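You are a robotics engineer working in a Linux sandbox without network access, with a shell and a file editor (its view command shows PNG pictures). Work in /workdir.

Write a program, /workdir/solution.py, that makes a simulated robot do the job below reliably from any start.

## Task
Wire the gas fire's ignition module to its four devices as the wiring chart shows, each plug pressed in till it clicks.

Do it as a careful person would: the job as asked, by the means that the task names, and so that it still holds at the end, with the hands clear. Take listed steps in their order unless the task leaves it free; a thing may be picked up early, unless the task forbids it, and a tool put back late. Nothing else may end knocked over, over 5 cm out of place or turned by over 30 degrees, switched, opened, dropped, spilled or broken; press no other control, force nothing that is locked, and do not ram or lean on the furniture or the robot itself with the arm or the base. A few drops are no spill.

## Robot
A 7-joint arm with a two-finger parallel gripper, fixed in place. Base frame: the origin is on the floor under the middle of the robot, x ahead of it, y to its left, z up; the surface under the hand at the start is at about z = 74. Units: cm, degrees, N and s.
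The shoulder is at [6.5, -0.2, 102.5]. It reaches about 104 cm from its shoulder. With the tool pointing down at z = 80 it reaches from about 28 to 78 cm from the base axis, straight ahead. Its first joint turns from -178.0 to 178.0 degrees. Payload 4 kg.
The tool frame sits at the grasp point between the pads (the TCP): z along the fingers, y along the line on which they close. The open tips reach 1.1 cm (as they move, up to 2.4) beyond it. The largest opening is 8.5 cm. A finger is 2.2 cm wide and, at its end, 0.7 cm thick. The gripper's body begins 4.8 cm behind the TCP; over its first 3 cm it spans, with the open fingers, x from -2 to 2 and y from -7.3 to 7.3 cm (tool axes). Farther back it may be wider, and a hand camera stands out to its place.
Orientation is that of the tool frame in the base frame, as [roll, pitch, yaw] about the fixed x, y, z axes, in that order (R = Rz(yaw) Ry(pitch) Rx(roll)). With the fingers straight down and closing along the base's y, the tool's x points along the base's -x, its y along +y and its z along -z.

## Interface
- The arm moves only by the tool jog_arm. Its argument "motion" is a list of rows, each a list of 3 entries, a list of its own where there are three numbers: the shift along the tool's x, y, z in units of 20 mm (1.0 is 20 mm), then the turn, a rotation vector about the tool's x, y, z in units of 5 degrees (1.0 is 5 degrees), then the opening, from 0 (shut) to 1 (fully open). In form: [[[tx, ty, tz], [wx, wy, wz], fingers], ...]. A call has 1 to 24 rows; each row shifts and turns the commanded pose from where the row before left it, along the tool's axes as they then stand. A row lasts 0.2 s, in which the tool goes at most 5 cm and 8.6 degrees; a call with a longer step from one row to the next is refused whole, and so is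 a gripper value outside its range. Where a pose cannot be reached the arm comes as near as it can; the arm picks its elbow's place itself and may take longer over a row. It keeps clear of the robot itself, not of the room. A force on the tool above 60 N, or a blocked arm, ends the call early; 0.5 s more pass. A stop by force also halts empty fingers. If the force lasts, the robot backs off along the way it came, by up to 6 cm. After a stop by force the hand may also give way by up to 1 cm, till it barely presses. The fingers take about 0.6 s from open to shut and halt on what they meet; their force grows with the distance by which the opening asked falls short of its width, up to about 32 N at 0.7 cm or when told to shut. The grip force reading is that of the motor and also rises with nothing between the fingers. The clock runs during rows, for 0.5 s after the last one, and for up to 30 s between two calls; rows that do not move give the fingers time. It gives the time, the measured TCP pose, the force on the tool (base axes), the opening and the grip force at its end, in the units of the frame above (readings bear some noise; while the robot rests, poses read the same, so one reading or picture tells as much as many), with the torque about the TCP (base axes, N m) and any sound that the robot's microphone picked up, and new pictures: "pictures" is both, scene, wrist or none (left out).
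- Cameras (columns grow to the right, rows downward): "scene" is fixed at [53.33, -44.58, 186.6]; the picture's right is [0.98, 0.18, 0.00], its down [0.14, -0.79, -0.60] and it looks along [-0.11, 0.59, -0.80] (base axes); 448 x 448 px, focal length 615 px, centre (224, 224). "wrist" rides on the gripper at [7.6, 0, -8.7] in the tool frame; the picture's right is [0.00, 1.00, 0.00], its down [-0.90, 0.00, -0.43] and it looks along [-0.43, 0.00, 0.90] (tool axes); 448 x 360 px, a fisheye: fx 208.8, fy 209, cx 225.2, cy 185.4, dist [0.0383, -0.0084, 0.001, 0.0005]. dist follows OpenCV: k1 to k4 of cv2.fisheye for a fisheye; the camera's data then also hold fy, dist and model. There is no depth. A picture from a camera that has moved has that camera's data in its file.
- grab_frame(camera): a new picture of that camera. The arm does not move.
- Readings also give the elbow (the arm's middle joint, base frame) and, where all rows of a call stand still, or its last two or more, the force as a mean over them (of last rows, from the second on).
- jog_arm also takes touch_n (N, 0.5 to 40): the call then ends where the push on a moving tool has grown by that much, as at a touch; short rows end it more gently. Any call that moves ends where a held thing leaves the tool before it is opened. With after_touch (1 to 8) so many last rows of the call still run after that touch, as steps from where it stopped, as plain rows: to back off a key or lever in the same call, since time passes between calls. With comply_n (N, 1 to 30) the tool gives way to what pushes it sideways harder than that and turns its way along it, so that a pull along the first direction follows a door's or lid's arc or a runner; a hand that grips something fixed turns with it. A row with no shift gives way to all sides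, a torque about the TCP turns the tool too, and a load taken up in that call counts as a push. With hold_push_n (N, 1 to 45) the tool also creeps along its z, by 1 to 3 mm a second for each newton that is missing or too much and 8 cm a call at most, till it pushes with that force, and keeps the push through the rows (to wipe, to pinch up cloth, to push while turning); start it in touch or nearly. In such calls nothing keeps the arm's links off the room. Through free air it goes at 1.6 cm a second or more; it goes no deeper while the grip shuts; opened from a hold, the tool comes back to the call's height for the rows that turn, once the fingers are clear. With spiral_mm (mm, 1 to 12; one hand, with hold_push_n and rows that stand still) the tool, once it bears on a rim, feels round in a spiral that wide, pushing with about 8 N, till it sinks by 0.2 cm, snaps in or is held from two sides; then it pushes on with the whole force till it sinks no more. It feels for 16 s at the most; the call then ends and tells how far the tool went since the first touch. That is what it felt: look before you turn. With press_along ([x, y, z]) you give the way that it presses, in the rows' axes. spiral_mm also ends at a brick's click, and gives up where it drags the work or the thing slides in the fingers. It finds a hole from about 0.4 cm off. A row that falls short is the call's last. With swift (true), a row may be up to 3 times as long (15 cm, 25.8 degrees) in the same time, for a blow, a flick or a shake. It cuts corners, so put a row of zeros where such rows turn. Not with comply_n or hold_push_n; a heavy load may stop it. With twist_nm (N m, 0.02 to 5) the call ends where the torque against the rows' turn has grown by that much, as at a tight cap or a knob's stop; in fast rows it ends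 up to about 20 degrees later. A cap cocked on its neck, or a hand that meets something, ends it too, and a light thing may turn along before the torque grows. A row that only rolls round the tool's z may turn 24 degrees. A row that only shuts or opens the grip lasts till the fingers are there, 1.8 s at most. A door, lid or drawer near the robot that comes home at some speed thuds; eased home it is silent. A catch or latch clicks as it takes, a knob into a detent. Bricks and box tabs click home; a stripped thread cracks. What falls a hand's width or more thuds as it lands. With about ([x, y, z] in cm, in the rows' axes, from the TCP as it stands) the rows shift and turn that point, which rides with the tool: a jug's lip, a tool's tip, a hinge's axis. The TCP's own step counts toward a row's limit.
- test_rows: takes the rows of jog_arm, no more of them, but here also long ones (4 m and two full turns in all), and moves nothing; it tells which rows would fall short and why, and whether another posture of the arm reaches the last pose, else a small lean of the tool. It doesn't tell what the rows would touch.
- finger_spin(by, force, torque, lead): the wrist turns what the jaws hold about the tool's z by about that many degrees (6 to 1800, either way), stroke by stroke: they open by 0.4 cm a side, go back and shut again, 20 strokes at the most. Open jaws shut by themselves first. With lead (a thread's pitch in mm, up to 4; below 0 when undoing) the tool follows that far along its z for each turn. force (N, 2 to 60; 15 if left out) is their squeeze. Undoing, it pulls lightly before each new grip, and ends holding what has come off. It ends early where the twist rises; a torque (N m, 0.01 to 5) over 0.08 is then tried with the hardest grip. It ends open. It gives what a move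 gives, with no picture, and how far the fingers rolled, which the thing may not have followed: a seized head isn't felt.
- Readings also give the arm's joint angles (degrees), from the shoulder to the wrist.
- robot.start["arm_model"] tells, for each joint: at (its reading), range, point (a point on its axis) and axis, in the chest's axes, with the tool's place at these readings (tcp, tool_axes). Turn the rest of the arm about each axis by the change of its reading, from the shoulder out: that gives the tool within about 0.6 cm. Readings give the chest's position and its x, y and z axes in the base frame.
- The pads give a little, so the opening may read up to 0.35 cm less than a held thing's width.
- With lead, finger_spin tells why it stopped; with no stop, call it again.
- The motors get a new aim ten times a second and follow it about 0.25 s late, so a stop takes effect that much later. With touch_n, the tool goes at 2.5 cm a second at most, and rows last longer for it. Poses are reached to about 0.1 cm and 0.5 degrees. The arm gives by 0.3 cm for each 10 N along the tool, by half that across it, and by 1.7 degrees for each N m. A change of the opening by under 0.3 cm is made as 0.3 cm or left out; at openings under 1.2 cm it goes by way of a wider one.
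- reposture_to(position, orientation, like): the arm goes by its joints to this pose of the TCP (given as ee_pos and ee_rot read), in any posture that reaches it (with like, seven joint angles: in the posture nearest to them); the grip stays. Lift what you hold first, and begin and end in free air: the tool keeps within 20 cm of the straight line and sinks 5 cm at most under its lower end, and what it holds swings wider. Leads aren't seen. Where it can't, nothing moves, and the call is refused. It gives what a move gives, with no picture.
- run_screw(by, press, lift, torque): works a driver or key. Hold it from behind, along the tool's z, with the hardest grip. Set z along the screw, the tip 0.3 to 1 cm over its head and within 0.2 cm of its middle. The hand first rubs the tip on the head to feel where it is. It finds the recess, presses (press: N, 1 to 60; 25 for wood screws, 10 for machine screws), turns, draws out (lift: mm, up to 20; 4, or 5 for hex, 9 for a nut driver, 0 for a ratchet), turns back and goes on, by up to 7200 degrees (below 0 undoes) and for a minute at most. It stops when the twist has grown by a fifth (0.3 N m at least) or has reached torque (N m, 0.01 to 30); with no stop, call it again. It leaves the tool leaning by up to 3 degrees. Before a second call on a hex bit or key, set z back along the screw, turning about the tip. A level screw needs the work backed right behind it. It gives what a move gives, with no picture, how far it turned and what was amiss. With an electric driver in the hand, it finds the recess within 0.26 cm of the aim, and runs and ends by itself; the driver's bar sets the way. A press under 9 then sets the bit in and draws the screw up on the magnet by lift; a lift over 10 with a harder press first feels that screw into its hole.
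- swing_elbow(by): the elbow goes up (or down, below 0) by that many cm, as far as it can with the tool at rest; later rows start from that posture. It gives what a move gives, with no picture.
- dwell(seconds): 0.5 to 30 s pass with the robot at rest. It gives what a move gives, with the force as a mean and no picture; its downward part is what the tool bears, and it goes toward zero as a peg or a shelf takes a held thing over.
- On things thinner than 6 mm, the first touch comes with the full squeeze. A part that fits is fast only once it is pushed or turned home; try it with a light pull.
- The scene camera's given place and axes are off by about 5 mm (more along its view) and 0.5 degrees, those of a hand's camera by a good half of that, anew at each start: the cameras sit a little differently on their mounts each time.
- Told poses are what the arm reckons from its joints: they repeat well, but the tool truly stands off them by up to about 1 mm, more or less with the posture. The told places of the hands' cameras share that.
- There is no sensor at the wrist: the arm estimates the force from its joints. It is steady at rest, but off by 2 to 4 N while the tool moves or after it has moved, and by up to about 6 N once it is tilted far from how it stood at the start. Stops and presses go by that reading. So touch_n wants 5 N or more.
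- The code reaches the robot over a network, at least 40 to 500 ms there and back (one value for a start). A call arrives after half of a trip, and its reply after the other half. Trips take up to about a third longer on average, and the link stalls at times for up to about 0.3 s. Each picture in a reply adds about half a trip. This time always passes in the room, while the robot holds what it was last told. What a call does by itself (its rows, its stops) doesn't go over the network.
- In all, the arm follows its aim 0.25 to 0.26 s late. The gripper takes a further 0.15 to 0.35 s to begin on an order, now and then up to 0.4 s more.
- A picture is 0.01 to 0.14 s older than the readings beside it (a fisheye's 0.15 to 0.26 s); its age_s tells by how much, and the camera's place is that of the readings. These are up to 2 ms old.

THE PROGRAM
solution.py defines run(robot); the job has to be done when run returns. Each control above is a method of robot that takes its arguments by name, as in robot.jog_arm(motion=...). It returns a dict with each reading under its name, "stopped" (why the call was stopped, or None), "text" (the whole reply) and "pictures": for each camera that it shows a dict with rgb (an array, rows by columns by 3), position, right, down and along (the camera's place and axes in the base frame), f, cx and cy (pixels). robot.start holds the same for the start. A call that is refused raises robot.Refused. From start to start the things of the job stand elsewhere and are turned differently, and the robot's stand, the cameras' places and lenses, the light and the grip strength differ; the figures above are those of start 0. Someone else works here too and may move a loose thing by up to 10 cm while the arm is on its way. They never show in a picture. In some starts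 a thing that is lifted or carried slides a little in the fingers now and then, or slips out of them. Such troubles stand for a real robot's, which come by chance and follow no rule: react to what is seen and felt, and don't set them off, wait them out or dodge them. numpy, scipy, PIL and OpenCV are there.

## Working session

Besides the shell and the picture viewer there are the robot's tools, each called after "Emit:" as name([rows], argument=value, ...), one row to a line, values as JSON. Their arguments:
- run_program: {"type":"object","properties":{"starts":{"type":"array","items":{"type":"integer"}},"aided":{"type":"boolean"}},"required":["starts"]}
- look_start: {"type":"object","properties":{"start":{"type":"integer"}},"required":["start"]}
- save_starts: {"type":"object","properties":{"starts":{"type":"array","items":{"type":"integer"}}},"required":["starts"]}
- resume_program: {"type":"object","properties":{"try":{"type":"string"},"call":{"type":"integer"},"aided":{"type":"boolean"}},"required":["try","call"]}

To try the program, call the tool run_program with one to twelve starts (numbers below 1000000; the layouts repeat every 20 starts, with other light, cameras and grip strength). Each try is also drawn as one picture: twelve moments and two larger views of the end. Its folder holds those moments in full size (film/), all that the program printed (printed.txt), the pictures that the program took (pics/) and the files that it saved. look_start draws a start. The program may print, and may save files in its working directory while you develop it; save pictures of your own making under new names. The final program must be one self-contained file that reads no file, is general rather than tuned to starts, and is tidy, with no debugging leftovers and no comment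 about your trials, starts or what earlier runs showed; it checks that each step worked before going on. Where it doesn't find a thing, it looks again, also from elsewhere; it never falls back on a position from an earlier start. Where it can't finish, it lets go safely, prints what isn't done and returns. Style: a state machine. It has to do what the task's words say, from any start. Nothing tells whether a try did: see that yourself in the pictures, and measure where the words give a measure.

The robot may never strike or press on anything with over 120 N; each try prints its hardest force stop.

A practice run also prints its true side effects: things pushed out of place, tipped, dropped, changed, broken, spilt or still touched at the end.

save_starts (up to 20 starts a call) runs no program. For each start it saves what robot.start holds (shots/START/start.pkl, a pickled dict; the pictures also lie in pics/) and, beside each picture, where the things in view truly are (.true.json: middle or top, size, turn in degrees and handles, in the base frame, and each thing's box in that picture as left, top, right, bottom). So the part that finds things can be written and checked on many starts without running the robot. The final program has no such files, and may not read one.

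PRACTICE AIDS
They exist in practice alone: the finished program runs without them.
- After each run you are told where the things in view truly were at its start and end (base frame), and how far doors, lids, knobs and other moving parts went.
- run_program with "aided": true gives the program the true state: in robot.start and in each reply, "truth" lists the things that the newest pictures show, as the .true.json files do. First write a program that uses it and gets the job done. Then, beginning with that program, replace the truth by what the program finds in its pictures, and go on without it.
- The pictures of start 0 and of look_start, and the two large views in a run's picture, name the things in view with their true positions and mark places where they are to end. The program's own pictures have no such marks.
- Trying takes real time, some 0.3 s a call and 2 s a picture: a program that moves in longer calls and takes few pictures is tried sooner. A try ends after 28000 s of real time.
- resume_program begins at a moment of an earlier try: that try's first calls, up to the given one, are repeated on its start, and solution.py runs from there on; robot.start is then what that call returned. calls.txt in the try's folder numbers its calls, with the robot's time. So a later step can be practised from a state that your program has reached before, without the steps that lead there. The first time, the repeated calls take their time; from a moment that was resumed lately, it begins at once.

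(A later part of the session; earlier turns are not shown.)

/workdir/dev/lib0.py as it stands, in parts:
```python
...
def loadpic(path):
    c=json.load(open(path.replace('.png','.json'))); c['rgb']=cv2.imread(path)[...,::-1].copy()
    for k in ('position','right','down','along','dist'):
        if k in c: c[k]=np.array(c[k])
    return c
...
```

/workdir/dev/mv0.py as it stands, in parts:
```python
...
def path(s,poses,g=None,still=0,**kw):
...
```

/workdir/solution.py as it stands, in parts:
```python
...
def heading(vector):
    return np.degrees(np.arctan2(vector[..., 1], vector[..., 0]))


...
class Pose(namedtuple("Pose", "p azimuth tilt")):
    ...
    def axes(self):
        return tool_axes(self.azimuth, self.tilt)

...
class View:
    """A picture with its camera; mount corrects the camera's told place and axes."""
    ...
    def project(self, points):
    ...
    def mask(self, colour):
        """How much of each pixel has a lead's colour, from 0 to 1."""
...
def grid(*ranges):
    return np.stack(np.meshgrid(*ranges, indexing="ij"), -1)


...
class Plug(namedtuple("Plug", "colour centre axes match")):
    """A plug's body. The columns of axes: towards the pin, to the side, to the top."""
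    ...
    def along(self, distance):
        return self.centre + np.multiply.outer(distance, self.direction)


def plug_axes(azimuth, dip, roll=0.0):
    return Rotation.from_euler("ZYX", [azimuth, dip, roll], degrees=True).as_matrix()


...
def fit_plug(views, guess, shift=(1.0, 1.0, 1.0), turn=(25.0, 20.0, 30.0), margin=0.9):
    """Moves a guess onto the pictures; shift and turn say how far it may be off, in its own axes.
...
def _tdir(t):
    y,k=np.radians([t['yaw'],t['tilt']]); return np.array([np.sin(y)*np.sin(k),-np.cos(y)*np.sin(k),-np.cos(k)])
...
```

```bash
cd /workdir; cat dev/debug.py; cat build.sh; cat runs/008_start2/printed.txt | cut -c1-260 | head -230
```

```text
# ================= dev only
import pickle as _pk, time as _tm
np.set_printoptions(precision=2, suppress=True, linewidth=200)
class _Log:
    def __init__(s, robot):
        s._r=robot; s.start=robot.start; s.Refused=robot.Refused; s.n=0; s.truth=robot.start.get('truth',[]); s.log=[]; s.state=''
    def __getattr__(s,name):
        f=getattr(s._r,name)
        def call(**kw):
            s.n+=1
            r=f(**kw)
            if r.get('truth'): s.truth=r['truth']
            s.log.append((s.n,name,s.state,{k:v for k,v in kw.items()},{k:v for k,v in r.items() if k!='pictures'},{c:{k:v for k,v in p.items() if k!='rgb'} for c,p in r.get('pictures',{}).items()}))
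            if name=='test_rows':
                if 'row' in str(r.get('would fall short','')) or s.n<30: print('      #%d test: %s'%(s.n,r['text'][:140]))
            elif 'ee_pos' in r:
                extra=[l for l in r['text'].split('\n') if l.split(':')[0] not in _KNOWN]
                if VERBOSE or extra or r['stopped'] or s.state in ('press','let_go'):
                    print('      #%d %s t=%.0f p=%s F=%s w=%.2f J=%s %s'%(s.n,name[:4],r['time'],np.array(r['ee_pos']),np.array(r.get('mean force',r['contact_force'])),r['gripper_width'],np.round(r['joint angles']).astype(int),' | '.join(extra)[:220]))
            return r
        return call
_KNOWN=['time','ee_pos','ee_rot','contact_force','mean force','torque','gripper_width','grip_force','joint angles','elbow','chest position','chest axes',"joints allow a turn about the tool's z of",'pictures']
def _tdir(t):
    y,k=np.radians([t['yaw'],t['tilt']]); return np.array([np.sin(y)*np.sin(k),-np.cos(y)*np.sin(k),-np.cos(k)])
def _near(L,colour,c):
    ts=[t for t in L.truth if t['name']==colour+' plug']
    return min(ts,key=lambda t:np.linalg.norm(t['centre']-c)) if ts else None
def _cmp(job,L,p):
    t=_near(L,p.colour,p.centre); s='%s %s az%.0f dip%.0f m%.2f'%(p.colour[0],job.board.local(p.centre),wrap(heading(p.direction)-job.board.azimuth),p.dip,p.match)
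    if t: s+=' | err %s ang %.0f tilt %s'%(p.centre-t['centre'],np.degrees(np.arccos(np.clip(_tdir(t)@p.direction,-1,1))),t['tilt'])
    return s
def _after(job,L,name):
    b=job.board
    if name=='measure_board': print('  board',b.origin,round(b.azimuth,2),job.mount[:3],np.degrees(job.mount[3:]))
    if name=='survey':
        for p in job.scene.plugs:
            t=_near(L,p.colour,p.centre)
            if VERBOSE or (t and (np.linalg.norm(p.centre-t['centre'])>.35 or _tdir(t)@p.direction<.97)): print('   ',_cmp(job,L,p))
        for t in L.truth:
            if 'plug' in t['name']:
                q=b.local(np.array(t['centre']))
                seated=abs(q[0])<.4 and abs(q[2]-5)<.25 and t['tilt']<5
                if not seated and not any(np.linalg.norm(p.centre-t['centre'])<1 for p in job.scene.plugs): print('    MISSED',t['name'],q,t['yaw'],t['tilt'])
    if name=='approach' and job.pick is not None:
        print('  socket',job.socket,'try',job.tries[job.socket],_cmp(job,L,job.plug))
        print('    pick tilt %.0f open %.1f cost %.1f az %.0f; seat %s az %.0f cost %.1f'%(job.pick.pose.tilt,job.pick.opening,job.pick.cost,job.pick.pose.azimuth-b.azimuth,b.local(job.seat.place)[:2],job.seat.azimuth-b.azimuth,job.seat.cost))
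    if name in('take','set_down','lean_back','carry'):
        a=job.arm; t=_near(L,job.plug.colour,a.position)
        if t:
            d=a.axes.T@_tdir(t); tip=a.axes.T@(np.array(t['centre'])+PIN_TIP*_tdir(t)-a.position)
            print('    %s: w %.2f true tip %s gamma %.1f side %.1f'%(name,a.width,tip,np.degrees(np.arctan2(d[0],d[2])),np.degrees(np.arcsin(d[1]))), ('held %s lean %.1f az %.0f'%(job.held,job.lean,a.pose.azimuth-b.azimuth)) if name in('lean_back','carry') and hasattr(job,'lean') else '')
        if name=='lean_back': print('    ',_cmp(job,L,job.plug))
def run(robot):
    import functools
    L=_Log(robot); job=Job(L); t0=_tm.time()
    def wrapstate(name):
        f=getattr(job,name)
        @functools.wraps(f)
        def g():
            L.state=name
            if VERBOSE or name in('survey','recover'): print('[%s] #%d'%(name,L.n))
            try: return f()
            finally:
                try: _after(job,L,name)
                except Exception as e: print('dbg',repr(e))
        setattr(job,name,g)
    for n in STATES:
        if hasattr(job,n): wrapstate(n)
    try:
        if 'PRE' in globals(): PRE(job)
        job.run()
        if job.board is not None:
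            for t in L.truth:
                if 'plug' in t['name']: print('END',t['name'],job.board.local(np.array(t['centre'])),t['tilt'])
    finally:
        _pk.dump(dict(log=L.log,board=None if job.board is None else (*job.board.origin,job.board.azimuth),mount=job.mount),open('log.pkl','wb'))
        print('RESULT filled',len(job.filled),'tries',list(job.tries.values()),'real %.0f'%(_tm.time()-t0))
STATES='find_board measure_board read_chart survey choose approach take set_down lean_back carry check_grip press let_go inspect recover finish fetch clear_socket'.split()
#!/bin/bash
cd /workdir; cat src/*.py > solution.py
if [ "$1" != final ]; then cat dev/debug.py >> solution.py; echo "VERBOSE=${1:-0}" >> solution.py; [ -n "$2" ] && cat $2 >> solution.py; fi
python3 -c "import solution"
  board [ 31.26 -10.07  74.  ] -0.18 [ 0.25  0.15 -0.05] [-0.22 -0.06 -0.09]
[survey] #8
      #15 test: every row is in reach
  socket 2 try 1 r [15.54 -5.07  0.65] az180 dip-0 m0.92 | err [ 0.09 -0.08  0.05] ang 1 tilt 90
    pick tilt 0 open 3.0 cost 0.0 az -180; seat [14.5 -8. ] az -120 cost 1.9
    take: w 1.27 true tip [2.58 0.02 1.94] gamma 90.1 side 0.2 
    set_down: w 1.33 true tip [2.52 0.06 1.99] gamma 90.0 side 0.3 
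    lean_back: w 1.36 true tip [1.53 0.87 5.56] gamma 33.3 side 11.7 held [1.44 0.   5.51] lean -33.3 az -120
     r [14.02 -8.31  0.76] az-133 dip-10 m0.85 | err [0.16 0.08 0.06] ang 10 tilt 90
      #24 test: every row is in reach
    carry: w 1.36 true tip [1.86 0.14 5.29] gamma 45.5 side -0.4 held [1.44 0.   5.51] lean -33.3 az 52
      #28 jog_ t=72 p=[32.39 -2.21 82.94] F=[-0.4  0.  -0.5] w=1.36 J=[-16  47 -48 116  45  75 -11] stopped in row 7: the force on the tool changed by as much as was asked; the commanded pose now lies on the row's line, as far along as the tool got
press: the pin missed the socket
[recover] #28
[survey] #30
    MISSED red plug [-4.07  1.75  0.9 ] 53.0 90
  socket 2 try 2 r [ 14.27 -12.91   0.65] az-70 dip0 m0.91 | err [-0.11  0.09  0.05] ang 1 tilt 90
    pick tilt 0 open 3.0 cost 0.0 az -70; seat [ 16. -10.] az -75 cost 1.0
    take: w 1.27 true tip [2.54 0.09 1.91] gamma 90.2 side 0.5 
    set_down: w 1.27 true tip [ 2.52 -0.05  1.91] gamma 89.9 side -0.5 
    lean_back: w 1.27 true tip [1.17 0.03 5.09] gamma 32.9 side 0.2 held [1.03 0.   4.96] lean -32.9 az -75
     r [15.94 -9.93  0.79] az-75 dip-7 m0.86 | err [-0.13  0.16  0.09] ang 7 tilt 90
    carry: w 1.27 true tip [ 1.37 -0.    5.09] gamma 37.5 side 0.1 held [1.03 0.   4.96] lean -32.9 az 67
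      #50 jog_ t=122 p=[32.02 -2.12 82.03] F=[ 1.  -0.1 -2. ] w=1.33 J=[ -3  40 -35 123  46  64  -1] stopped in row 7: the force on the tool changed by as much as was asked; the commanded pose now lies on the row's line, as far along as the tool got
press: the pin missed the socket
[recover] #50
[survey] #52
    MISSED red plug [-4.27  2.05  0.6 ] 87.0 90
    MISSED red plug [-4.46 -0.65  0.9 ] 30.0 87
choose: no plug to take
[recover] #56
[survey] #57
    MISSED red plug [-4.27  2.05  0.6 ] 87.0 90
    MISSED red plug [-4.46 -0.65  0.9 ] 30.0 87
choose: no plug to take
[recover] #60
[survey] #61
    MISSED red plug [-4.27  2.05  0.6 ] 87.0 90
    MISSED red plug [-4.46 -0.65  0.9 ] 30.0 87
  socket 3 try 1 b [20.71  3.16  0.65] az179 dip-0 m0.89 | err [ 0.08 -0.07  0.05] ang 0 tilt 90
    pick tilt 0 open 3.0 cost 0.0 az -181; seat [16. -4.] az -120 cost 1.7
    take: w 1.27 true tip [ 2.56 -0.    1.86] gamma 89.9 side -0.3 
    set_down: w 1.33 true tip [2.5  0.09 1.86] gamma 90.1 side -0.1 
    lean_back: w 1.33 true tip [1.07 0.01 4.84] gamma 32.9 side -1.2 held [1.   0.   4.82] lean -32.9 az -120
     b [16.07 -3.73  0.78] az-119 dip-6 m0.77 | err [0.01 0.06 0.08] ang 6 tilt 90
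    carry: w 1.33 true tip [1.05 0.01 4.91] gamma 34.0 side 0.1 held [1.   0.   4.82] lean -32.9 az -107
      #79 jog_ t=192 p=[30.76 -9.69 81.77] F=[ 0.3  0.  -0.7] w=1.33 J=[-66  35 -17 129 -28  40 -32] stopped in row 7: the force on the tool changed by as much as was asked; the commanded pose now lies on the row's line, as far along as the tool got
      #80 jog_ t=193 p=[30.75 -9.72 81.74] F=[0.67 0.41 8.27] w=1.33 J=[-66  35 -17 129 -28  40 -32] 
      #81 jog_ t=194 p=[30.74 -9.69 81.42] F=[ 0.23 -0.71  8.72] w=1.33 J=[-66  36 -18 129 -28  39 -32] heard: snap
      #82 jog_ t=195 p=[30.75 -9.66 81.43] F=[ 0.8 -0.5 -3.1] w=1.33 J=[-66  35 -17 129 -28  39 -32] 
      #83 jog_ t=197 p=[30.73 -9.76 81.5 ] F=[ 1.04 -0.26 -1.03] w=2.20 J=[-66  35 -17 129 -28  39 -32] 
      #84 jog_ t=199 p=[ 29.96 -12.34  85.64] F=[ 0.2 -0.4 -1.1] w=2.20 J=[-68  29 -15 125 -25  50 -34] 
[survey] #84
    b [20.38 15.83  0.53] az49 dip-1 m0.91 | err [-0.01 -0.1  -0.07] ang 40 tilt 90
    MISSED red plug [-4.27  2.05  0.6 ] 87.0 90
    MISSED red plug [-4.46 -0.65  0.9 ] 30.0 87
  socket 0 try 1 b [20.33 15.8   0.65] az49 dip-0 m0.90 | err [-0.07 -0.13  0.05] ang 40 tilt 90
    pick tilt 0 open 3.0 cost 0.0 az 49; seat [19. 14.] az 60 cost 0.7
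    take: w 1.27 true tip [-1.37  1.88  1.89] gamma -90.4 side 52.1 
    set_down: w 1.27 true tip [1.39 1.97 1.91] gamma 90.2 side 57.9 
    lean_back: w 1.27 true tip [1.25 0.18 5.1 ] gamma 33.0 side 5.9 held [1.12 0.   5.  ] lean -33.0 az 60
     b [18.94 14.06  0.79] az59 dip-9 m0.90 | err [-0.06 -0.16  0.09] ang 10 tilt 90
    carry: w 1.27 true tip [ 1.25 -0.01  5.22] gamma 32.6 side 0.8 held [1.12 0.   5.  ] lean -33.0 az 109
      #103 jog_ t=241 p=[30.82 14.18 82.  ] F=[ 1.1  0.3 -6.6] w=1.27 J=[ 32  41 -36 122  50  64   4] stopped in row 7: the force on the tool changed by as much as was asked; the commanded pose now lies on the row's line, as far along as the tool got
      #104 jog_ t=242 p=[30.82 14.22 81.98] F=[-0.19  1.66  3.93] w=1.27 J=[ 32  41 -35 122  50  65   3] 
      #105 jog_ t=243 p=[30.79 14.25 81.84] F=[-0.38  2.22  8.56] w=1.27 J=[ 33  42 -35 122  50  65   3] 
      #106 jog_ t=244 p=[30.79 14.25 81.55] F=[-0.8   2.59 10.28] w=1.27 J=[ 33  42 -35 122  51  64   3] heard: snap
      #107 jog_ t=245 p=[30.78 14.27 81.55] F=[ 3.1  1.4 -4.3] w=1.27 J=[ 33  42 -35 122  51  65   2] 
      #108 jog_ t=247 p=[30.78 14.26 81.55] F=[ 0.68  0.84 -0.48] w=2.20 J=[ 33  42 -35 122  51  65   2] 
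      #109 jog_ t=249 p=[29.9  16.91 85.85] F=[ 0.1  0.2 -1.6] w=2.20 J=[ 34  38 -38 117  44  72   7] 
[survey] #109
    MISSED red plug [-4.27  2.05  0.6 ] 87.0 90
    MISSED red plug [-4.46 -0.65  0.9 ] 30.0 87
  socket 4 try 1 y [15.92 20.54  0.65] az158 dip-0 m0.90 | err [ 0.14 -0.07  0.05] ang 0 tilt 90
    pick tilt 0 open 3.0 cost 0.0 az 158; seat [16. 20.] az 120 cost 2.1
    take: w 1.27 true tip [2.64 0.01 1.93] gamma 90.1 side 0.5 
    set_down: w 1.27 true tip [ 2.63 -0.1   1.92] gamma 89.9 side -0.5 
    lean_back: w 1.36 true tip [ 1.55 -0.65  5.55] gamma 33.1 side -10.9 held [1.49 0.   5.56] lean -33.1 az 120
     y [15.48 20.44  0.63] az131 dip-11 m0.91 | err [ 0.   -0.08 -0.07] ang 11 tilt 90
    carry: w 1.33 true tip [ 1.72 -0.19  5.43] gamma 40.8 side -0.0 held [1.49 0.   5.56] lean -33.1 az -48
      #129 jog_ t=298 p=[ 32.48 -13.49  83.02] F=[ 0.3 -1.3 -0.1] w=1.33 J=[-33  41   2 103  -9  69  -7] stopped in row 7: the force on the tool changed by as much as was asked; the commanded pose now lies on the row's line, as far along as the tool got
press: the pin missed the socket
[recover] #129
[survey] #131
    MISSED red plug [-4.27  2.05  0.6 ] 87.0 90
    MISSED red plug [-4.46 -0.55  0.9 ] 30.0 87
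    MISSED yellow plug [-0.16 -1.34  4.2 ] 106.0 90
  socket 4 try 2 y [12.39 15.34  0.65] az72 dip-0 m0.89 | err [-0.1  -0.16  0.05] ang 0 tilt 90
    pick tilt 0 open 3.0 cost 0.0 az 72; seat [16. 14.] az 75 cost 0.9
    take: w 1.27 true tip [ 2.58 -0.06  1.94] gamma 90.0 side 0.2 
    set_down: w 1.27 true tip [ 2.64 -0.1   1.93] gamma 90.1 side -0.0 
    lean_back: w 1.33 true tip [ 1.17 -0.11  5.06] gamma 32.8 side -0.2 held [ 1.02 -0.    4.92] lean -32.8 az 75
     y [16.01 13.9   0.78] az75 dip-9 m0.90 | err [ 0.01 -0.22  0.07] ang 9 tilt 90
    carry: w 1.27 true tip [1.1  0.01 5.04] gamma 33.6 side 0.2 held [ 1.02 -0.    4.92] lean -32.8 az -63
      #152 jog_ t=343 p=[ 32.54 -13.88  83.12] F=[-0.3 -1.7 -1.1] w=1.33 J=[-34  39   9 107 -18  66  -8] stopped in row 4: the force on the tool changed by as much as was asked; the commanded pose now lies on the row's line, as far along as the tool got
press: the pin missed the socket
[recover] #152
[survey] #154
    MISSED red plug [-4.27  2.15  0.6 ] 86.0 90
    MISSED red plug [-4.66 -0.45  0.9 ] 29.0 87
    MISSED yellow plug [ 0.25 -4.13  4.3 ] 74.0 90
    MISSED yellow plug [-5.26  1.65  2.2 ] 29.0 90
numpy/_core/fromnumeric.py:3860: RuntimeWarning: Mean of empty slice.
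  return _methods._mean(a, axis=axis, dtype=dtype,
numpy/_core/_methods.py:144: RuntimeWarning: invalid value encountered in scalar divide
  ret = ret.dtype.type(ret / rcount)
  socket 5 try 1 g [11.79 -9.41  0.65] az-87 dip0 m0.89 | err [0.02 0.09 0.05] ang 1 tilt 90
    pick tilt 0 open 3.0 cost 0.0 az -87; seat [ 14.5 -10. ] az -90 cost 0.4
    take: w 1.33 true tip [ 2.53 -0.01  1.97] gamma 89.9 side 0.3 
    set_down: w 1.27 true tip [2.48 0.02 1.93] gamma 90.0 side 0.6 
    lean_back: w 1.33 true tip [0.36 0.   3.79] gamma 32.8 side -0.1 held [ 0.31 -0.    3.81] lean -32.8 az -90
     g [14.47 -8.59  0.45] az-89 dip-6 m0.58 | err [-0.    0.01 -0.25] ang 6 tilt 90
    carry: w 1.33 true tip [ 0.34 -0.01  3.84] gamma 33.1 side 0.1 held [ 0.31 -0.    3.81] lean -32.8 az -93
      #173 jog_ t=386 p=[ 31.17 -18.12  80.55] F=[ 0.2 -0.8 -2. ] w=1.33 J=[-43  42  18 111 -33  63  -8] stopped in row 7: the force on the tool changed by as much as was asked; the commanded pose now lies on the row's line, as far along as the tool got
      #174 jog_ t=387 p=[ 31.17 -18.12  80.55] F=[1.93 0.92 4.5 ] w=1.33 J=[-43  42  18 111 -33  63  -9] 
      #175 jog_ t=388 p=[ 31.19 -18.12  80.46] F=[ 0.83  0.81 12.7 ] w=1.33 J=[-43  42  18 111 -34  63  -9] 
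      #176 jog_ t=389 p=[ 31.16 -18.16  80.34] F=[ 0.22  0.66 17.95] w=1.33 J=[-43  42  18 111 -34  63  -9] 
      #177 jog_ t=390 p=[ 31.17 -18.14  80.14] F=[ 0.73  1.55 22.5 ] w=1.33 J=[-43  42  18 111 -34  62  -8] 
      #178 jog_ t=392 p=[ 31.16 -18.14  80.14] F=[-0.07  1.83 30.06] w=1.33 J=[-43  42  18 111 -34  63  -8] 
      #179 jog_ t=393 p=[ 31.16 -18.14  80.13] F=[-0.95  2.26 40.23] w=1.33 J=[-43  43  18 111 -34  63  -8] 
press: no click
[recover] #179
[survey] #181
    g [ 8.93 -0.5   1.61] az-29 dip35 m0.92 | err [-0.11  0.    0.01] ang 20 tilt 55
    MISSED red plug [-4.27  2.15  0.6 ] 86.0 90
    MISSED red plug [-4.66 -0.45  0.9 ] 30.0 87
    MISSED yellow plug [ 0.25 -4.13  4.3 ] 74.0 90
    MISSED yellow plug [-5.26  1.65  2.2 ] 30.0 90
  socket 5 try 2 g [ 8.95 -0.5   1.63] az-29 dip39 m0.91 | err [-0.09  0.    0.03] ang 20 tilt 55
    pick tilt 0 open 3.0 cost 0.9 az -29; seat [16. -8.] az -75 cost 1.6
    take: w 1.79 true tip [1.9  0.74 4.08] gamma 52.5 side 18.9 
    set_down: w 1.79 true tip [ 2.15 -0.04  4.04] gamma 54.4 side -2.2 
    lean_back: w 1.33 true tip [-0.47  2.26  2.59] gamma -134.9 side 69.6 held [1.33 0.   5.3 ] lean -33.1 az -75
     g [16.13 -8.37  0.63] az-71 dip-11 m0.89 | err [-0.04  0.01 -0.17] ang 114 tilt 86
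      #198 jog_ t=432 p=[ 30.5  -18.34  85.19] F=[-2.18 -6.15 32.69] w=1.27 J=[-32  38  45 120 -49  73  -6] heard: snap
    carry: w 1.27 true tip [0.69 0.1  3.47] gamma 32.7 side 3.2 held [1.33 0.   5.3 ] lean -33.1 az -115
      #201 jog_ t=435 p=[ 30.49 -18.06  83.81] F=[-0.3 -0.4 -0.2] w=1.27 J=[-32  39  44 121 -50  71  -5] stopped in row 3: the force on the tool changed by as much as was asked; the commanded pose now lies on the row's line, as far along as the tool got
press: the pin missed the socket
[recover] #201
[survey] #203
    g [  4.17 -10.63   4.49] az-131 dip-12 m0.80 | err [0.29 0.39 0.19] ang 12 tilt 90
    MISSED red plug [-3.97  2.45  0.6 ] 62.0 90
    MISSED red plug [-4.96 -0.05  0.7 ] 42.0 90
    MISSED yellow plug [ 0.25 -4.13  4.3 ] 74.0 90
    MISSED yellow plug [-5.27  1.95  2.1 ] 24.0 90
choose: no plug to take
[recover] #207
[survey] #208
    g [  4.2  -10.64   4.55] az-130 dip-11 m0.80 | err [0.32 0.38 0.24] ang 11 tilt 90
    MISSED red plug [-3.97  2.45  0.6 ] 62.0 90
    MISSED red plug [-4.96 -0.05  0.7 ] 42.0 90
    MISSED yellow plug [ 0.25 -4.13  4.3 ] 74.0 90
    MISSED yellow plug [-5.27  1.95  2.1 ] 24.0 90
choose: no plug to take
[recover] #211
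[survey] #212
    g [  4.16 -10.66   4.5 ] az-130 dip-12 m0.78 | err [0.29 0.37 0.2 ] ang 12 tilt 90
    MISSED red plug [-3.97  2.45  0.6 ] 62.0 90
    MISSED red plug [-4.96 -0.05  0.7 ] 42.0 90
    MISSED yellow plug [ 0.25 -4.13  4.3 ] 74.0 90
    MISSED yellow plug [-5.27  1.95  2.1 ] 24.0 90
choose: no plug to take
[recover] #215
[survey] #216
    g [  4.24 -10.64   4.57] az-131 dip-11 m0.79 | err [0.37 0.39 0.27] ang 11 tilt 90
    MISSED red plug [-3.97  2.45  0.6 ] 62.0 90
    MISSED red plug [-4.96 -0.05  0.7 ] 42.0 90
    MISSED yellow plug [ 0.25 -4.13  4.3 ] 74.0 90
    MISSED yellow plug [-5.27  1.95  2.1 ] 24.0 90
choose: no plug to take
[recover] #219
[survey] #220
    g [  4.21 -10.59   4.53] az-131 dip-12 m0.78 | err [0.33 0.43 0.23] ang 12 tilt 90
    MISSED red plug [-3.97  2.45  0.6 ] 62.0 90
    MISSED red plug [-4.96 -0.05  0.7 ] 42.0 90
    MISSED yellow plug [ 0.25 -4.13  4.3 ] 74.0 90
    MISSED yellow plug [-5.27  1.95  2.1 ] 24.0 90
Not done: the red plug is not in the module BATTERY socket.
Not done: the red plug is not in the battery holder socket.
Not done: the yellow plug is not in the module PILOT socket.
Not done: the green plug is not in the module VALVE socket.
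Not done: the green plug is not in the gas valve socket.
Not done: the yellow plug is not in the pilot burner socket.
END red plug [-3.97  2.45  0.6 ] 90
END red plug [-4.96 -0.05  0.7 ] 90
END blue plug [-0.03 22.57  5.  ] 0
END blue plug [0.13 2.17 5.2 ] 2
END yellow plug [ 0.25 -4.13  4.3 ] 90
END yellow plug [-5.27  1.95  2.1 ] 90
END green plug [  3.87 -11.02   4.3 ] 90
END green plug [ 0.06 -6.13  5.1 ] 3
RESULT filled 2 tries [2, 2, 1, 1, 2, 2, 2, 2] real 665
```

View /workdir/runs/008_start2/film.png

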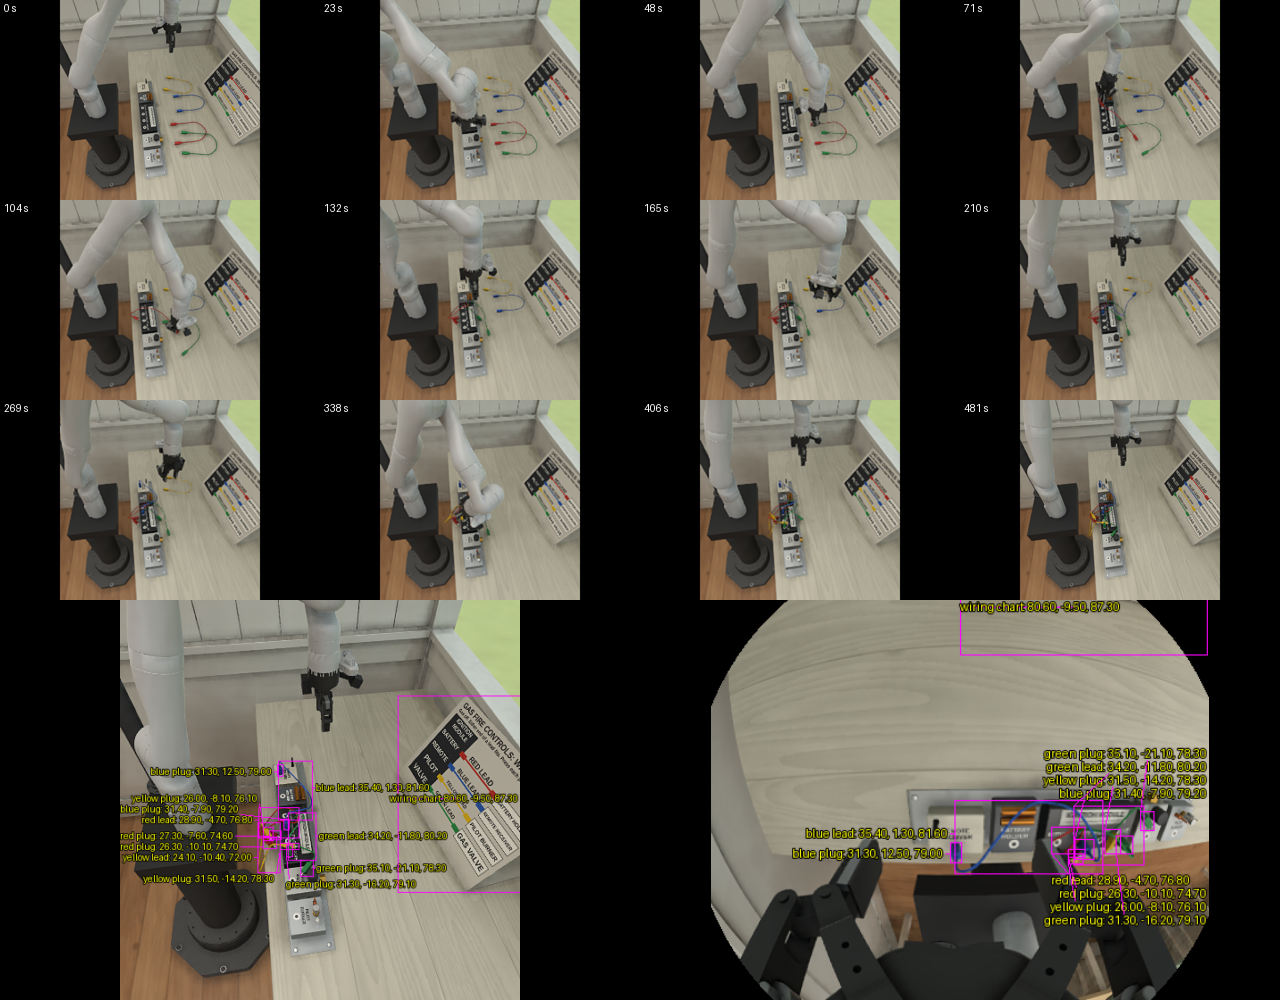

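```bash
cd /workdir; ls runs/008_start2/pics | grep png | tr '\n' ' '; cat dev/sheet.py dev/lib0.py; python3 - <<'E'
import pickle,numpy as np
D=pickle.load(open('runs/008_start2/log.pkl','rb'))
k=0
for n,name,state,kw,r,p in D['log']:
    if p:
        k+=1
        t=[(x['centre'],x['tilt']) for x in r.get('truth',[]) if x['name']=='blue plug']
        print(k,n,state,t)
E
```

```text
000_scene.png 000_wrist.png 004_wrist.png 005_wrist.png 007_wrist.png 008_wrist.png 010_wrist.png 011_wrist.png 014_wrist.png 016_wrist.png 017_wrist.png 020_wrist.png 032_wrist.png 037_wrist.png 044_wrist.png 045_wrist.png 046_wrist.png 049_wrist.png 061_wrist.png 066_wrist.png 072_wrist.png 073_wrist.png 075_wrist.png 077_wrist.png 079_wrist.png 080_wrist.png 083_wrist.png 084_wrist.png 085_wrist.png 088_wrist.png 098_wrist.png 102_wrist.png 111_wrist.png 112_wrist.png 113_wrist.png 116_wrist.png 126_wrist.png 130_wrist.png 140_wrist.png 141_wrist.png 142_wrist.png 145_wrist.png 155_wrist.png 159_wrist.png 165_wrist.png 166_wrist.png 167_wrist.png 168_wrist.png 178_wrist.png 183_wrist.png 184_wrist.png 185_wrist.png 190_wrist.png 191_wrist.png 192_wrist.png 193_wrist.png 203_wrist.png 206_wrist.png 207_wrist.png 219_wrist.png 220_wrist.png 221_wrist.png 223_wrist.png 232_wrist.png 236_wrist.png 237_wrist.png 238_wrist.png 243_wrist.png 244_wrist.png 245_wrist.png 247_wrist.png 249_wrist.png 250_wrist.png 252_wrist.png 253_wrist.png 254_wrist.png 256_wrist.png 257_wrist.png 258_wrist.png 260_wrist.png 262_wrist.png 263_wrist.png import sys,glob,cv2,numpy as np,os
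run=glob.glob(f'/workdir/runs/{int(sys.argv[1]):03d}_*')[0]
names=sys.argv[2].split(','); cols=int(sys.argv[3]) if len(sys.argv)>3 else 4; sc=float(sys.argv[4]) if len(sys.argv)>4 else 1
ims=[]
for n in names:
    f=f'{run}/pics/{int(n[1:]):03d}_{"wrist" if n[0]=="w" else "scene"}.png'
    im=cv2.imread(f); im=im[60:420] if n[0]=='s' else im
    im=cv2.resize(im,None,fx=sc,fy=sc,interpolation=cv2.INTER_CUBIC); cv2.putText(im,n,(4,16),0,.5,(255,0,255)); ims.append(im)
while len(ims)%cols: ims.append(ims[0]*0)
cv2.imwrite('/workdir/v/a.png',np.vstack([np.hstack(ims[i:i+cols]) for i in range(0,len(ims),cols)]))
import numpy as np, cv2, pickle, json
from scipy.spatial.transform import Rotation as Rot

def unit(v):
    v=np.asarray(v,float); return v/np.linalg.norm(v)
def cam_axes(c): return np.array([c['right'],c['down'],c['along']],float)
def project(c,P):
    q=(np.asarray(P,float)-np.asarray(c['position']))@cam_axes(c).T
    if 'dist' not in c:
        return np.stack([c['cx']+c['f']*q[...,0]/q[...,2],c['cy']+c['f']*q[...,1]/q[...,2]],-1)
    r=np.hypot(q[...,0],q[...,1])+1e-9; t=np.arctan2(r,q[...,2]); k=c['dist']; t2=t*t
    d=t*(1+t2*(k[0]+t2*(k[1]+t2*(k[2]+t2*k[3]))))/r
    return np.stack([c['cx']+c['f']*d*q[...,0],c['cy']+c['fy']*d*q[...,1]],-1)
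def ray(c,uv):
    uv=np.asarray(uv,float)
    x=(uv[...,0]-c['cx'])/c['f']; y=(uv[...,1]-c['cy'])/c.get('fy',c['f'])
    if 'dist' not in c: q=np.stack([x,y,np.ones_like(x)],-1)
    else:
        d=np.hypot(x,y)+1e-9; t=d.copy(); k=c['dist']
        for _ in range(8):
            t2=t*t; t=d/(1+t2*(k[0]+t2*(k[1]+t2*(k[2]+t2*k[3]))))
        q=np.stack([x/d*np.sin(t),y/d*np.sin(t),np.cos(t)],-1)
    q=q@cam_axes(c); return q/np.linalg.norm(q,axis=-1,keepdims=True)
def on_plane(c,uv,z):
    d=ray(c,uv); p=np.asarray(c['position'])
    return p+d*((z-p[2])/d[...,2])[...,None]
def topview(c,z,o,ex,ey,w,h,res):
    i,j=np.meshgrid(np.arange(w),np.arange(h))
    P=np.array([o[0],o[1],z])+i[...,None]*res*np.array([*ex,0])+j[...,None]*res*np.array([*ey,0])
    uv=project(c,P).astype(np.float32)
    return cv2.remap(c['rgb'],uv[...,0]-.5,uv[...,1]-.5,cv2.INTER_CUBIC)
def start(s): return pickle.load(open(f'/workdir/shots/{s}/start.pkl','rb'))
def loadpic(path):
    c=json.load(open(path.replace('.png','.json'))); c['rgb']=cv2.imread(path)[...,::-1].copy()
    for k in ('position','right','down','along','dist'):
        if k in c: c[k]=np.array(c[k])
    return c
def save(path,rgb): cv2.imwrite(path,np.ascontiguousarray(rgb[...,::-1]))
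1 3 measure_board [([52.1, 4.1, 74.6], 90), ([51.9, -6.9, 74.6], 90)]
2 4 measure_board [([52.1, 4.1, 74.6], 90), ([51.9, -6.9, 74.6], 90)]
3 5 measure_board [([52.1, 4.1, 74.6], 90), ([51.9, -6.9, 74.6], 90)]
4 6 measure_board [([52.1, 4.1, 74.6], 90), ([51.9, -6.9, 74.6], 90)]
5 7 measure_board [([52.1, 4.1, 74.6], 90), ([51.9, -6.9, 74.6], 90)]
6 8 measure_board [([52.1, 4.1, 74.6], 90), ([51.9, -6.9, 74.6], 90)]
7 10 survey [([52.1, 4.1, 74.6], 90), ([51.9, -6.9, 74.6], 90)]
8 11 survey [([52.1, 4.1, 74.6], 90), ([51.9, -6.9, 74.6], 90)]
9 12 survey [([52.1, 4.1, 74.6], 90), ([51.9, -6.9, 74.6], 90)]
10 14 approach [([52.1, 4.1, 74.6], 90), ([51.9, -6.9, 74.6], 90)]
11 23 lean_back [([52.1, 4.1, 74.6], 90), ([51.9, -6.9, 74.6], 90)]
12 27 carry [([52.1, 4.1, 74.6], 90), ([51.9, -6.9, 74.6], 90)]
13 32 survey [([52.1, 4.1, 74.6], 90), ([51.9, -6.9, 74.6], 90)]
14 33 survey [([52.1, 4.1, 74.6], 90), ([51.9, -6.9, 74.6], 90)]
15 34 survey [([52.1, 4.1, 74.6], 90), ([51.9, -6.9, 74.6], 90)]
16 36 approach [([52.1, 4.1, 74.6], 90), ([51.9, -6.9, 74.6], 90)]
17 45 lean_back [([52.1, 4.1, 74.6], 90), ([51.9, -6.9, 74.6], 90)]
18 49 carry [([52.1, 4.1, 74.6], 90), ([51.9, -6.9, 74.6], 90)]
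19 54 survey [([52.1, 4.1, 74.6], 90), ([51.9, -6.9, 74.6], 90)]
20 55 survey [([52.1, 4.1, 74.6], 90), ([51.9, -6.9, 74.6], 90)]
21 56 survey [([52.1, 4.1, 74.6], 90), ([51.9, -6.9, 74.6], 90)]
22 58 survey [([52.1, 4.1, 74.6], 90), ([51.9, -6.9, 74.6], 90)]
23 59 survey [([52.1, 4.1, 74.6], 90), ([51.9, -6.9, 74.6], 90)]
24 60 survey [([52.1, 4.1, 74.6], 90), ([51.9, -6.9, 74.6], 90)]
25 62 survey [([52.1, 4.1, 74.6], 90), ([51.9, -6.9, 74.6], 90)]
26 63 survey [([52.1, 4.1, 74.6], 90), ([51.9, -6.9, 74.6], 90)]
27 64 survey [([52.1, 4.1, 74.6], 90), ([51.9, -6.9, 74.6], 90)]
28 66 approach [([52.1, 4.1, 74.6], 90), ([51.9, -6.9, 74.6], 90)]
29 75 lean_back [([52.1, 4.1, 74.6], 90), ([47.3, -13.9, 74.7], 90)]
30 78 carry [([51.7, 5.7, 74.6], 90), ([31.2, -7.9, 81.0], 1)]
31 86 survey [([51.7, 5.8, 74.6], 90), ([31.3, -7.9, 79.2], 1)]
32 87 survey [([51.7, 5.8, 74.6], 90), ([31.3, -7.9, 79.2], 1)]
33 88 survey [([51.7, 5.8, 74.6], 90), ([31.3, -7.9, 79.2], 1)]
34 90 approach [([51.7, 5.8, 74.6], 90), ([31.3, -7.9, 79.2], 1)]
35 99 lean_back [([50.3, 4.1, 74.7], 90), ([31.3, -7.9, 79.2], 0)]
36 102 carry [([31.3, 12.5, 80.9], 1), ([31.3, -7.9, 79.2], 0)]
37 111 survey [([31.3, 12.5, 79.0], 0), ([31.3, -7.9, 79.2], 0)]
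38 112 survey [([31.3, 12.5, 79.0], 0), ([31.3, -7.9, 79.2], 0)]
39 113 survey [([31.3, 12.5, 79.0], 0), ([31.3, -7.9, 79.2], 0)]
40 115 approach [([31.3, 12.5, 79.0], 0), ([31.3, -7.9, 79.2], 0)]
41 124 lean_back [([31.3, 12.5, 79.0], 0), ([31.3, -7.9, 79.2], 0)]
42 128 carry [([31.3, 12.5, 79.0], 0), ([31.3, -8.0, 79.2], 3)]
43 133 survey [([31.3, 12.5, 79.0], 0), ([31.3, -8.0, 79.2], 3)]
44 134 survey [([31.3, 12.5, 79.0], 0), ([31.3, -8.0, 79.2], 3)]
45 135 survey [([31.3, 12.5, 79.0], 0), ([31.3, -8.0, 79.2], 3)]
46 136 approach [([31.3, 12.5, 79.0], 0), ([31.3, -8.0, 79.2], 3)]
47 145 lean_back [([31.3, 12.5, 79.0], 0), ([31.3, -8.0, 79.2], 3)]
48 149 carry [([31.3, 12.5, 79.0], 0), ([31.3, -8.0, 79.2], 2)]
49 150 carry [([31.3, 12.5, 79.0], 0), ([31.3, -8.0, 79.2], 2)]
50 151 carry [([31.3, 12.5, 79.0], 0), ([31.3, -8.0, 79.2], 2)]
51 156 survey [([31.3, 12.5, 79.0], 0), ([31.4, -7.9, 79.2], 3)]
52 157 survey [([31.3, 12.5, 79.0], 0), ([31.4, -7.9, 79.2], 3)]
53 158 survey [([31.3, 12.5, 79.0], 0), ([31.4, -7.9, 79.2], 3)]
54 159 approach [([31.3, 12.5, 79.0], 0), ([31.4, -7.9, 79.2], 3)]
55 168 lean_back [([31.3, 12.5, 79.0], 0), ([31.4, -7.9, 79.2], 3)]
56 171 carry [([31.3, 12.5, 79.0], 0), ([31.4, -7.9, 79.2], 2)]
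57 172 carry [([31.3, 12.5, 79.0], 0), ([31.4, -7.9, 79.2], 2)]
58 183 survey [([31.3, 12.5, 79.0], 0), ([31.4, -7.9, 79.2], 2)]
59 184 survey [([31.3, 12.5, 79.0], 0), ([31.4, -7.9, 79.2], 2)]
60 185 survey [([31.3, 12.5, 79.0], 0), ([31.4, -7.9, 79.2], 2)]
61 186 approach [([31.3, 12.5, 79.0], 0), ([31.4, -7.9, 79.2], 2)]
62 195 lean_back [([31.3, 12.5, 79.0], 0), ([31.4, -7.9, 79.2], 2)]
63 198 carry [([31.3, 12.5, 79.0], 0), ([31.4, -7.9, 79.2], 2)]
64 199 carry [([31.3, 12.5, 79.0], 0), ([31.4, -7.9, 79.2], 2)]
65 200 carry [([31.3, 12.5, 79.0], 0), ([31.4, -7.9, 79.2], 2)]
66 205 survey [([31.3, 12.5, 79.0], 0), ([31.4, -7.9, 79.2], 2)]
67 206 survey [([31.3, 12.5, 79.0], 0), ([31.4, -7.9, 79.2], 2)]
68 207 survey [([31.3, 12.5, 79.0], 0), ([31.4, -7.9, 79.2], 2)]
69 209 survey [([31.3, 12.5, 79.0], 0), ([31.4, -7.9, 79.2], 2)]
70 210 survey [([31.3, 12.5, 79.0], 0), ([31.4, -7.9, 79.2], 2)]
71 211 survey [([31.3, 12.5, 79.0], 0), ([31.4, -7.9, 79.2], 2)]
72 213 survey [([31.3, 12.5, 79.0], 0), ([31.4, -7.9, 79.2], 2)]
73 214 survey [([31.3, 12.5, 79.0], 0), ([31.4, -7.9, 79.2], 2)]
74 215 survey [([31.3, 12.5, 79.0], 0), ([31.4, -7.9, 79.2], 2)]
75 217 survey [([31.3, 12.5, 79.0], 0), ([31.4, -7.9, 79.2], 2)]
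76 218 survey [([31.3, 12.5, 79.0], 0), ([31.4, -7.9, 79.2], 2)]
77 219 survey [([31.3, 12.5, 79.0], 0), ([31.4, -7.9, 79.2], 2)]
78 221 survey [([31.3, 12.5, 79.0], 0), ([31.4, -7.9, 79.2], 2)]
79 222 survey [([31.3, 12.5, 79.0], 0), ([31.4, -7.9, 79.2], 2)]
80 223 survey [([31.3, 12.5, 79.0], 0), ([31.4, -7.9, 79.2], 2)]
```

```bash
cd /workdir; python3 - <<'E'
import cv2,numpy as np
rows=[]
for names in ([32,61,98,126,155,178,203],[37,66,102,130,159,183,206]):
    r=[]
    for n in names:
        im=cv2.imread(f'runs/008_start2/pics/{n:03d}_wrist.png')[120:290,180:270]
        im=(255*(im/255.)**0.6).astype(np.uint8)
        im=cv2.resize(im,None,fx=3,fy=3,interpolation=cv2.INTER_CUBIC); cv2.putText(im,str(n),(4,16),0,.5,(255,0,255)); r.append(im)
    rows.append(np.hstack(r))
cv2.imwrite('v/a.png',np.vstack(rows))
E
```

```text
(no output)
```

View /workdir/v/a.png

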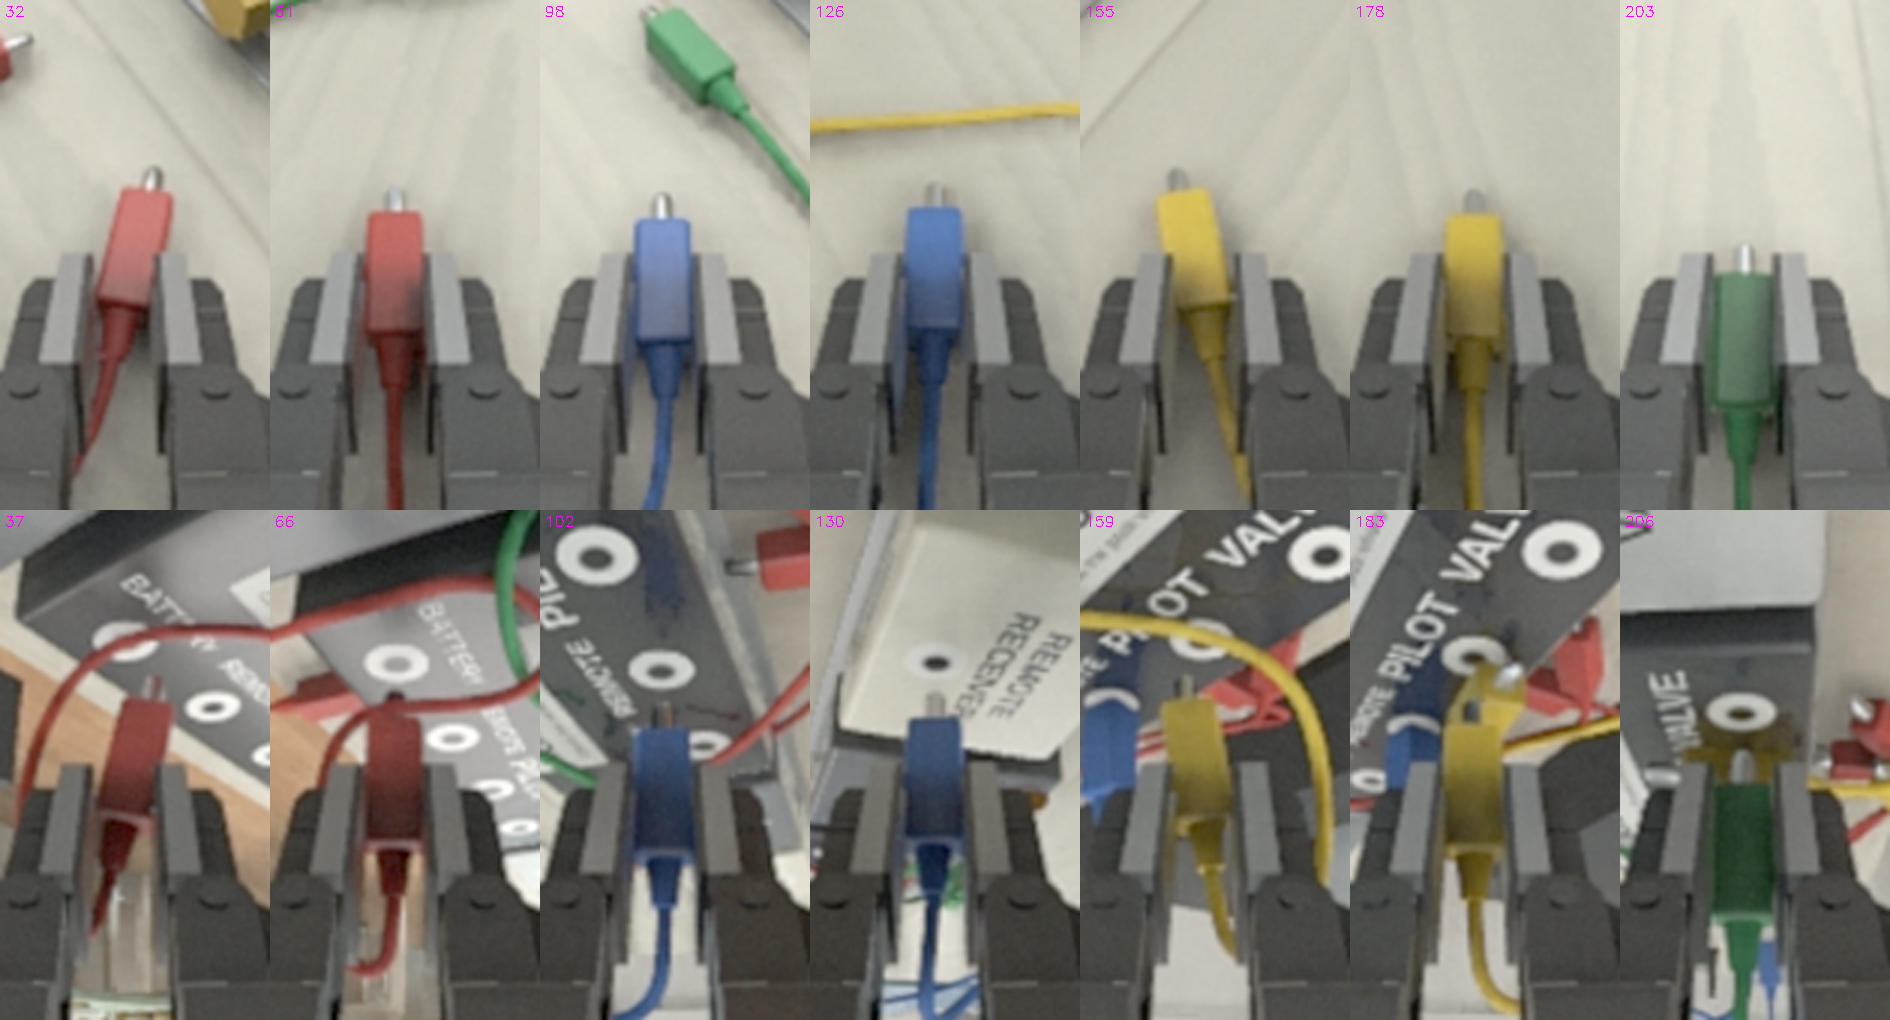

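```bash
cd /workdir; cat > dev/ih.py <<'E'
import sys,pickle,glob,cv2,numpy as np
sys.path.insert(0,'/workdir'); sys.path.insert(0,'/workdir/dev')
import solution as S, lib0
np.set_printoptions(precision=2,suppress=True,linewidth=200)
def load(run):
    d=glob.glob(f'/workdir/runs/{run:03d}_*')[0]
    D=pickle.load(open(d+'/log.pkl','rb'))
    files=sorted(glob.glob(d+'/pics/*_wrist.png'))
    pics=[(f,lib0.loadpic(f)) for f in files]
    out=[];k=1
    for n,name,state,kw,r,p in D['log']:
        if 'wrist' in p:
            c=[i for i in range(k,len(pics)) if np.allclose(pics[i][1]['position'],p['wrist']['position'],atol=.011)]
            if not c: continue
            k=c[0]+1
            pic=dict(p['wrist'],rgb=pics[c[0]][1]['rgb'])
            out.append(dict(n=n,state=state,r=r,pic=pic,file=pics[c[0]][0][-13:-10]))
    return D,out
def tool(r): return np.array(r['ee_pos']),S.Rotation.from_euler('xyz',r['ee_rot'],degrees=True).as_matrix()
if __name__=='__main__':
    D,out=load(8); ims=[]
    for o in out:
        if o['state']!='lean_back': continue
        p,A=tool(o['r']); v=S.View(o['pic'],D['mount'])
        t=min([t for t in o['r']['truth'] if 'plug' in t['name']],key=lambda t:np.linalg.norm(t['centre']-p-3*A[:,2]))
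        col=t['name'].split()[0]; d=S._tdir(t)
        g=S.Plug(col,np.array([*t['centre'][:2],74.65]),S.plug_axes(S.heading(d),0),0)
        g,_=S.fit_plug([v],g,shift=(1,.3,.002),turn=(5,.05,.05),margin=1.3)
        K=7; crop=lambda im:cv2.resize(im[165:265,205:245],None,fx=K,fy=K,interpolation=cv2.INTER_NEAREST)
        a=crop((255*(v.rgb[...,::-1]/255.)**.7).astype(np.uint8)); b=crop(np.dstack([(255*v.mask(col)).astype(np.uint8)]*3))
        C=S.grid([-1,1],[-1,1],[-1,1]).reshape(-1,3)*S.BODY_HALF
        px=(v.project(g.centre+C@g.axes.T)+.5-[205,165])*K
        for im in (a,b):
            for i in range(8):
                for j in range(i):
                    if (C[i]!=C[j]).sum()==1: cv2.line(im,tuple(px[i].astype(int)),tuple(px[j].astype(int)),(255,0,255),1)
            for s in (S.PIN_TIP,S.SLEEVE_END): cv2.circle(im,tuple(((v.project(g.along(s))+.5-[205,165])*K).astype(int)),3,(255,0,255),-1)
        ims.append(np.vstack([a,b])); print(o['file'],g.centre-t['centre'])
    cv2.imwrite('/workdir/v/a.png',np.hstack(ims[:7]))
E
python3 dev/ih.py
```

```text
032 [ 0.09 -0.   -0.05]
061 [-0.11  0.07 -0.05]
098 [-0.01 -0.02 -0.05]
126 [ 0.04 -0.11 -0.05]
155 [-0.01 -0.07 -0.05]
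178 [ 0.03 -0.14 -0.05]
203 [-0.02  0.09 -0.05]
232 [ 0.1  -0.2  -0.15]
```

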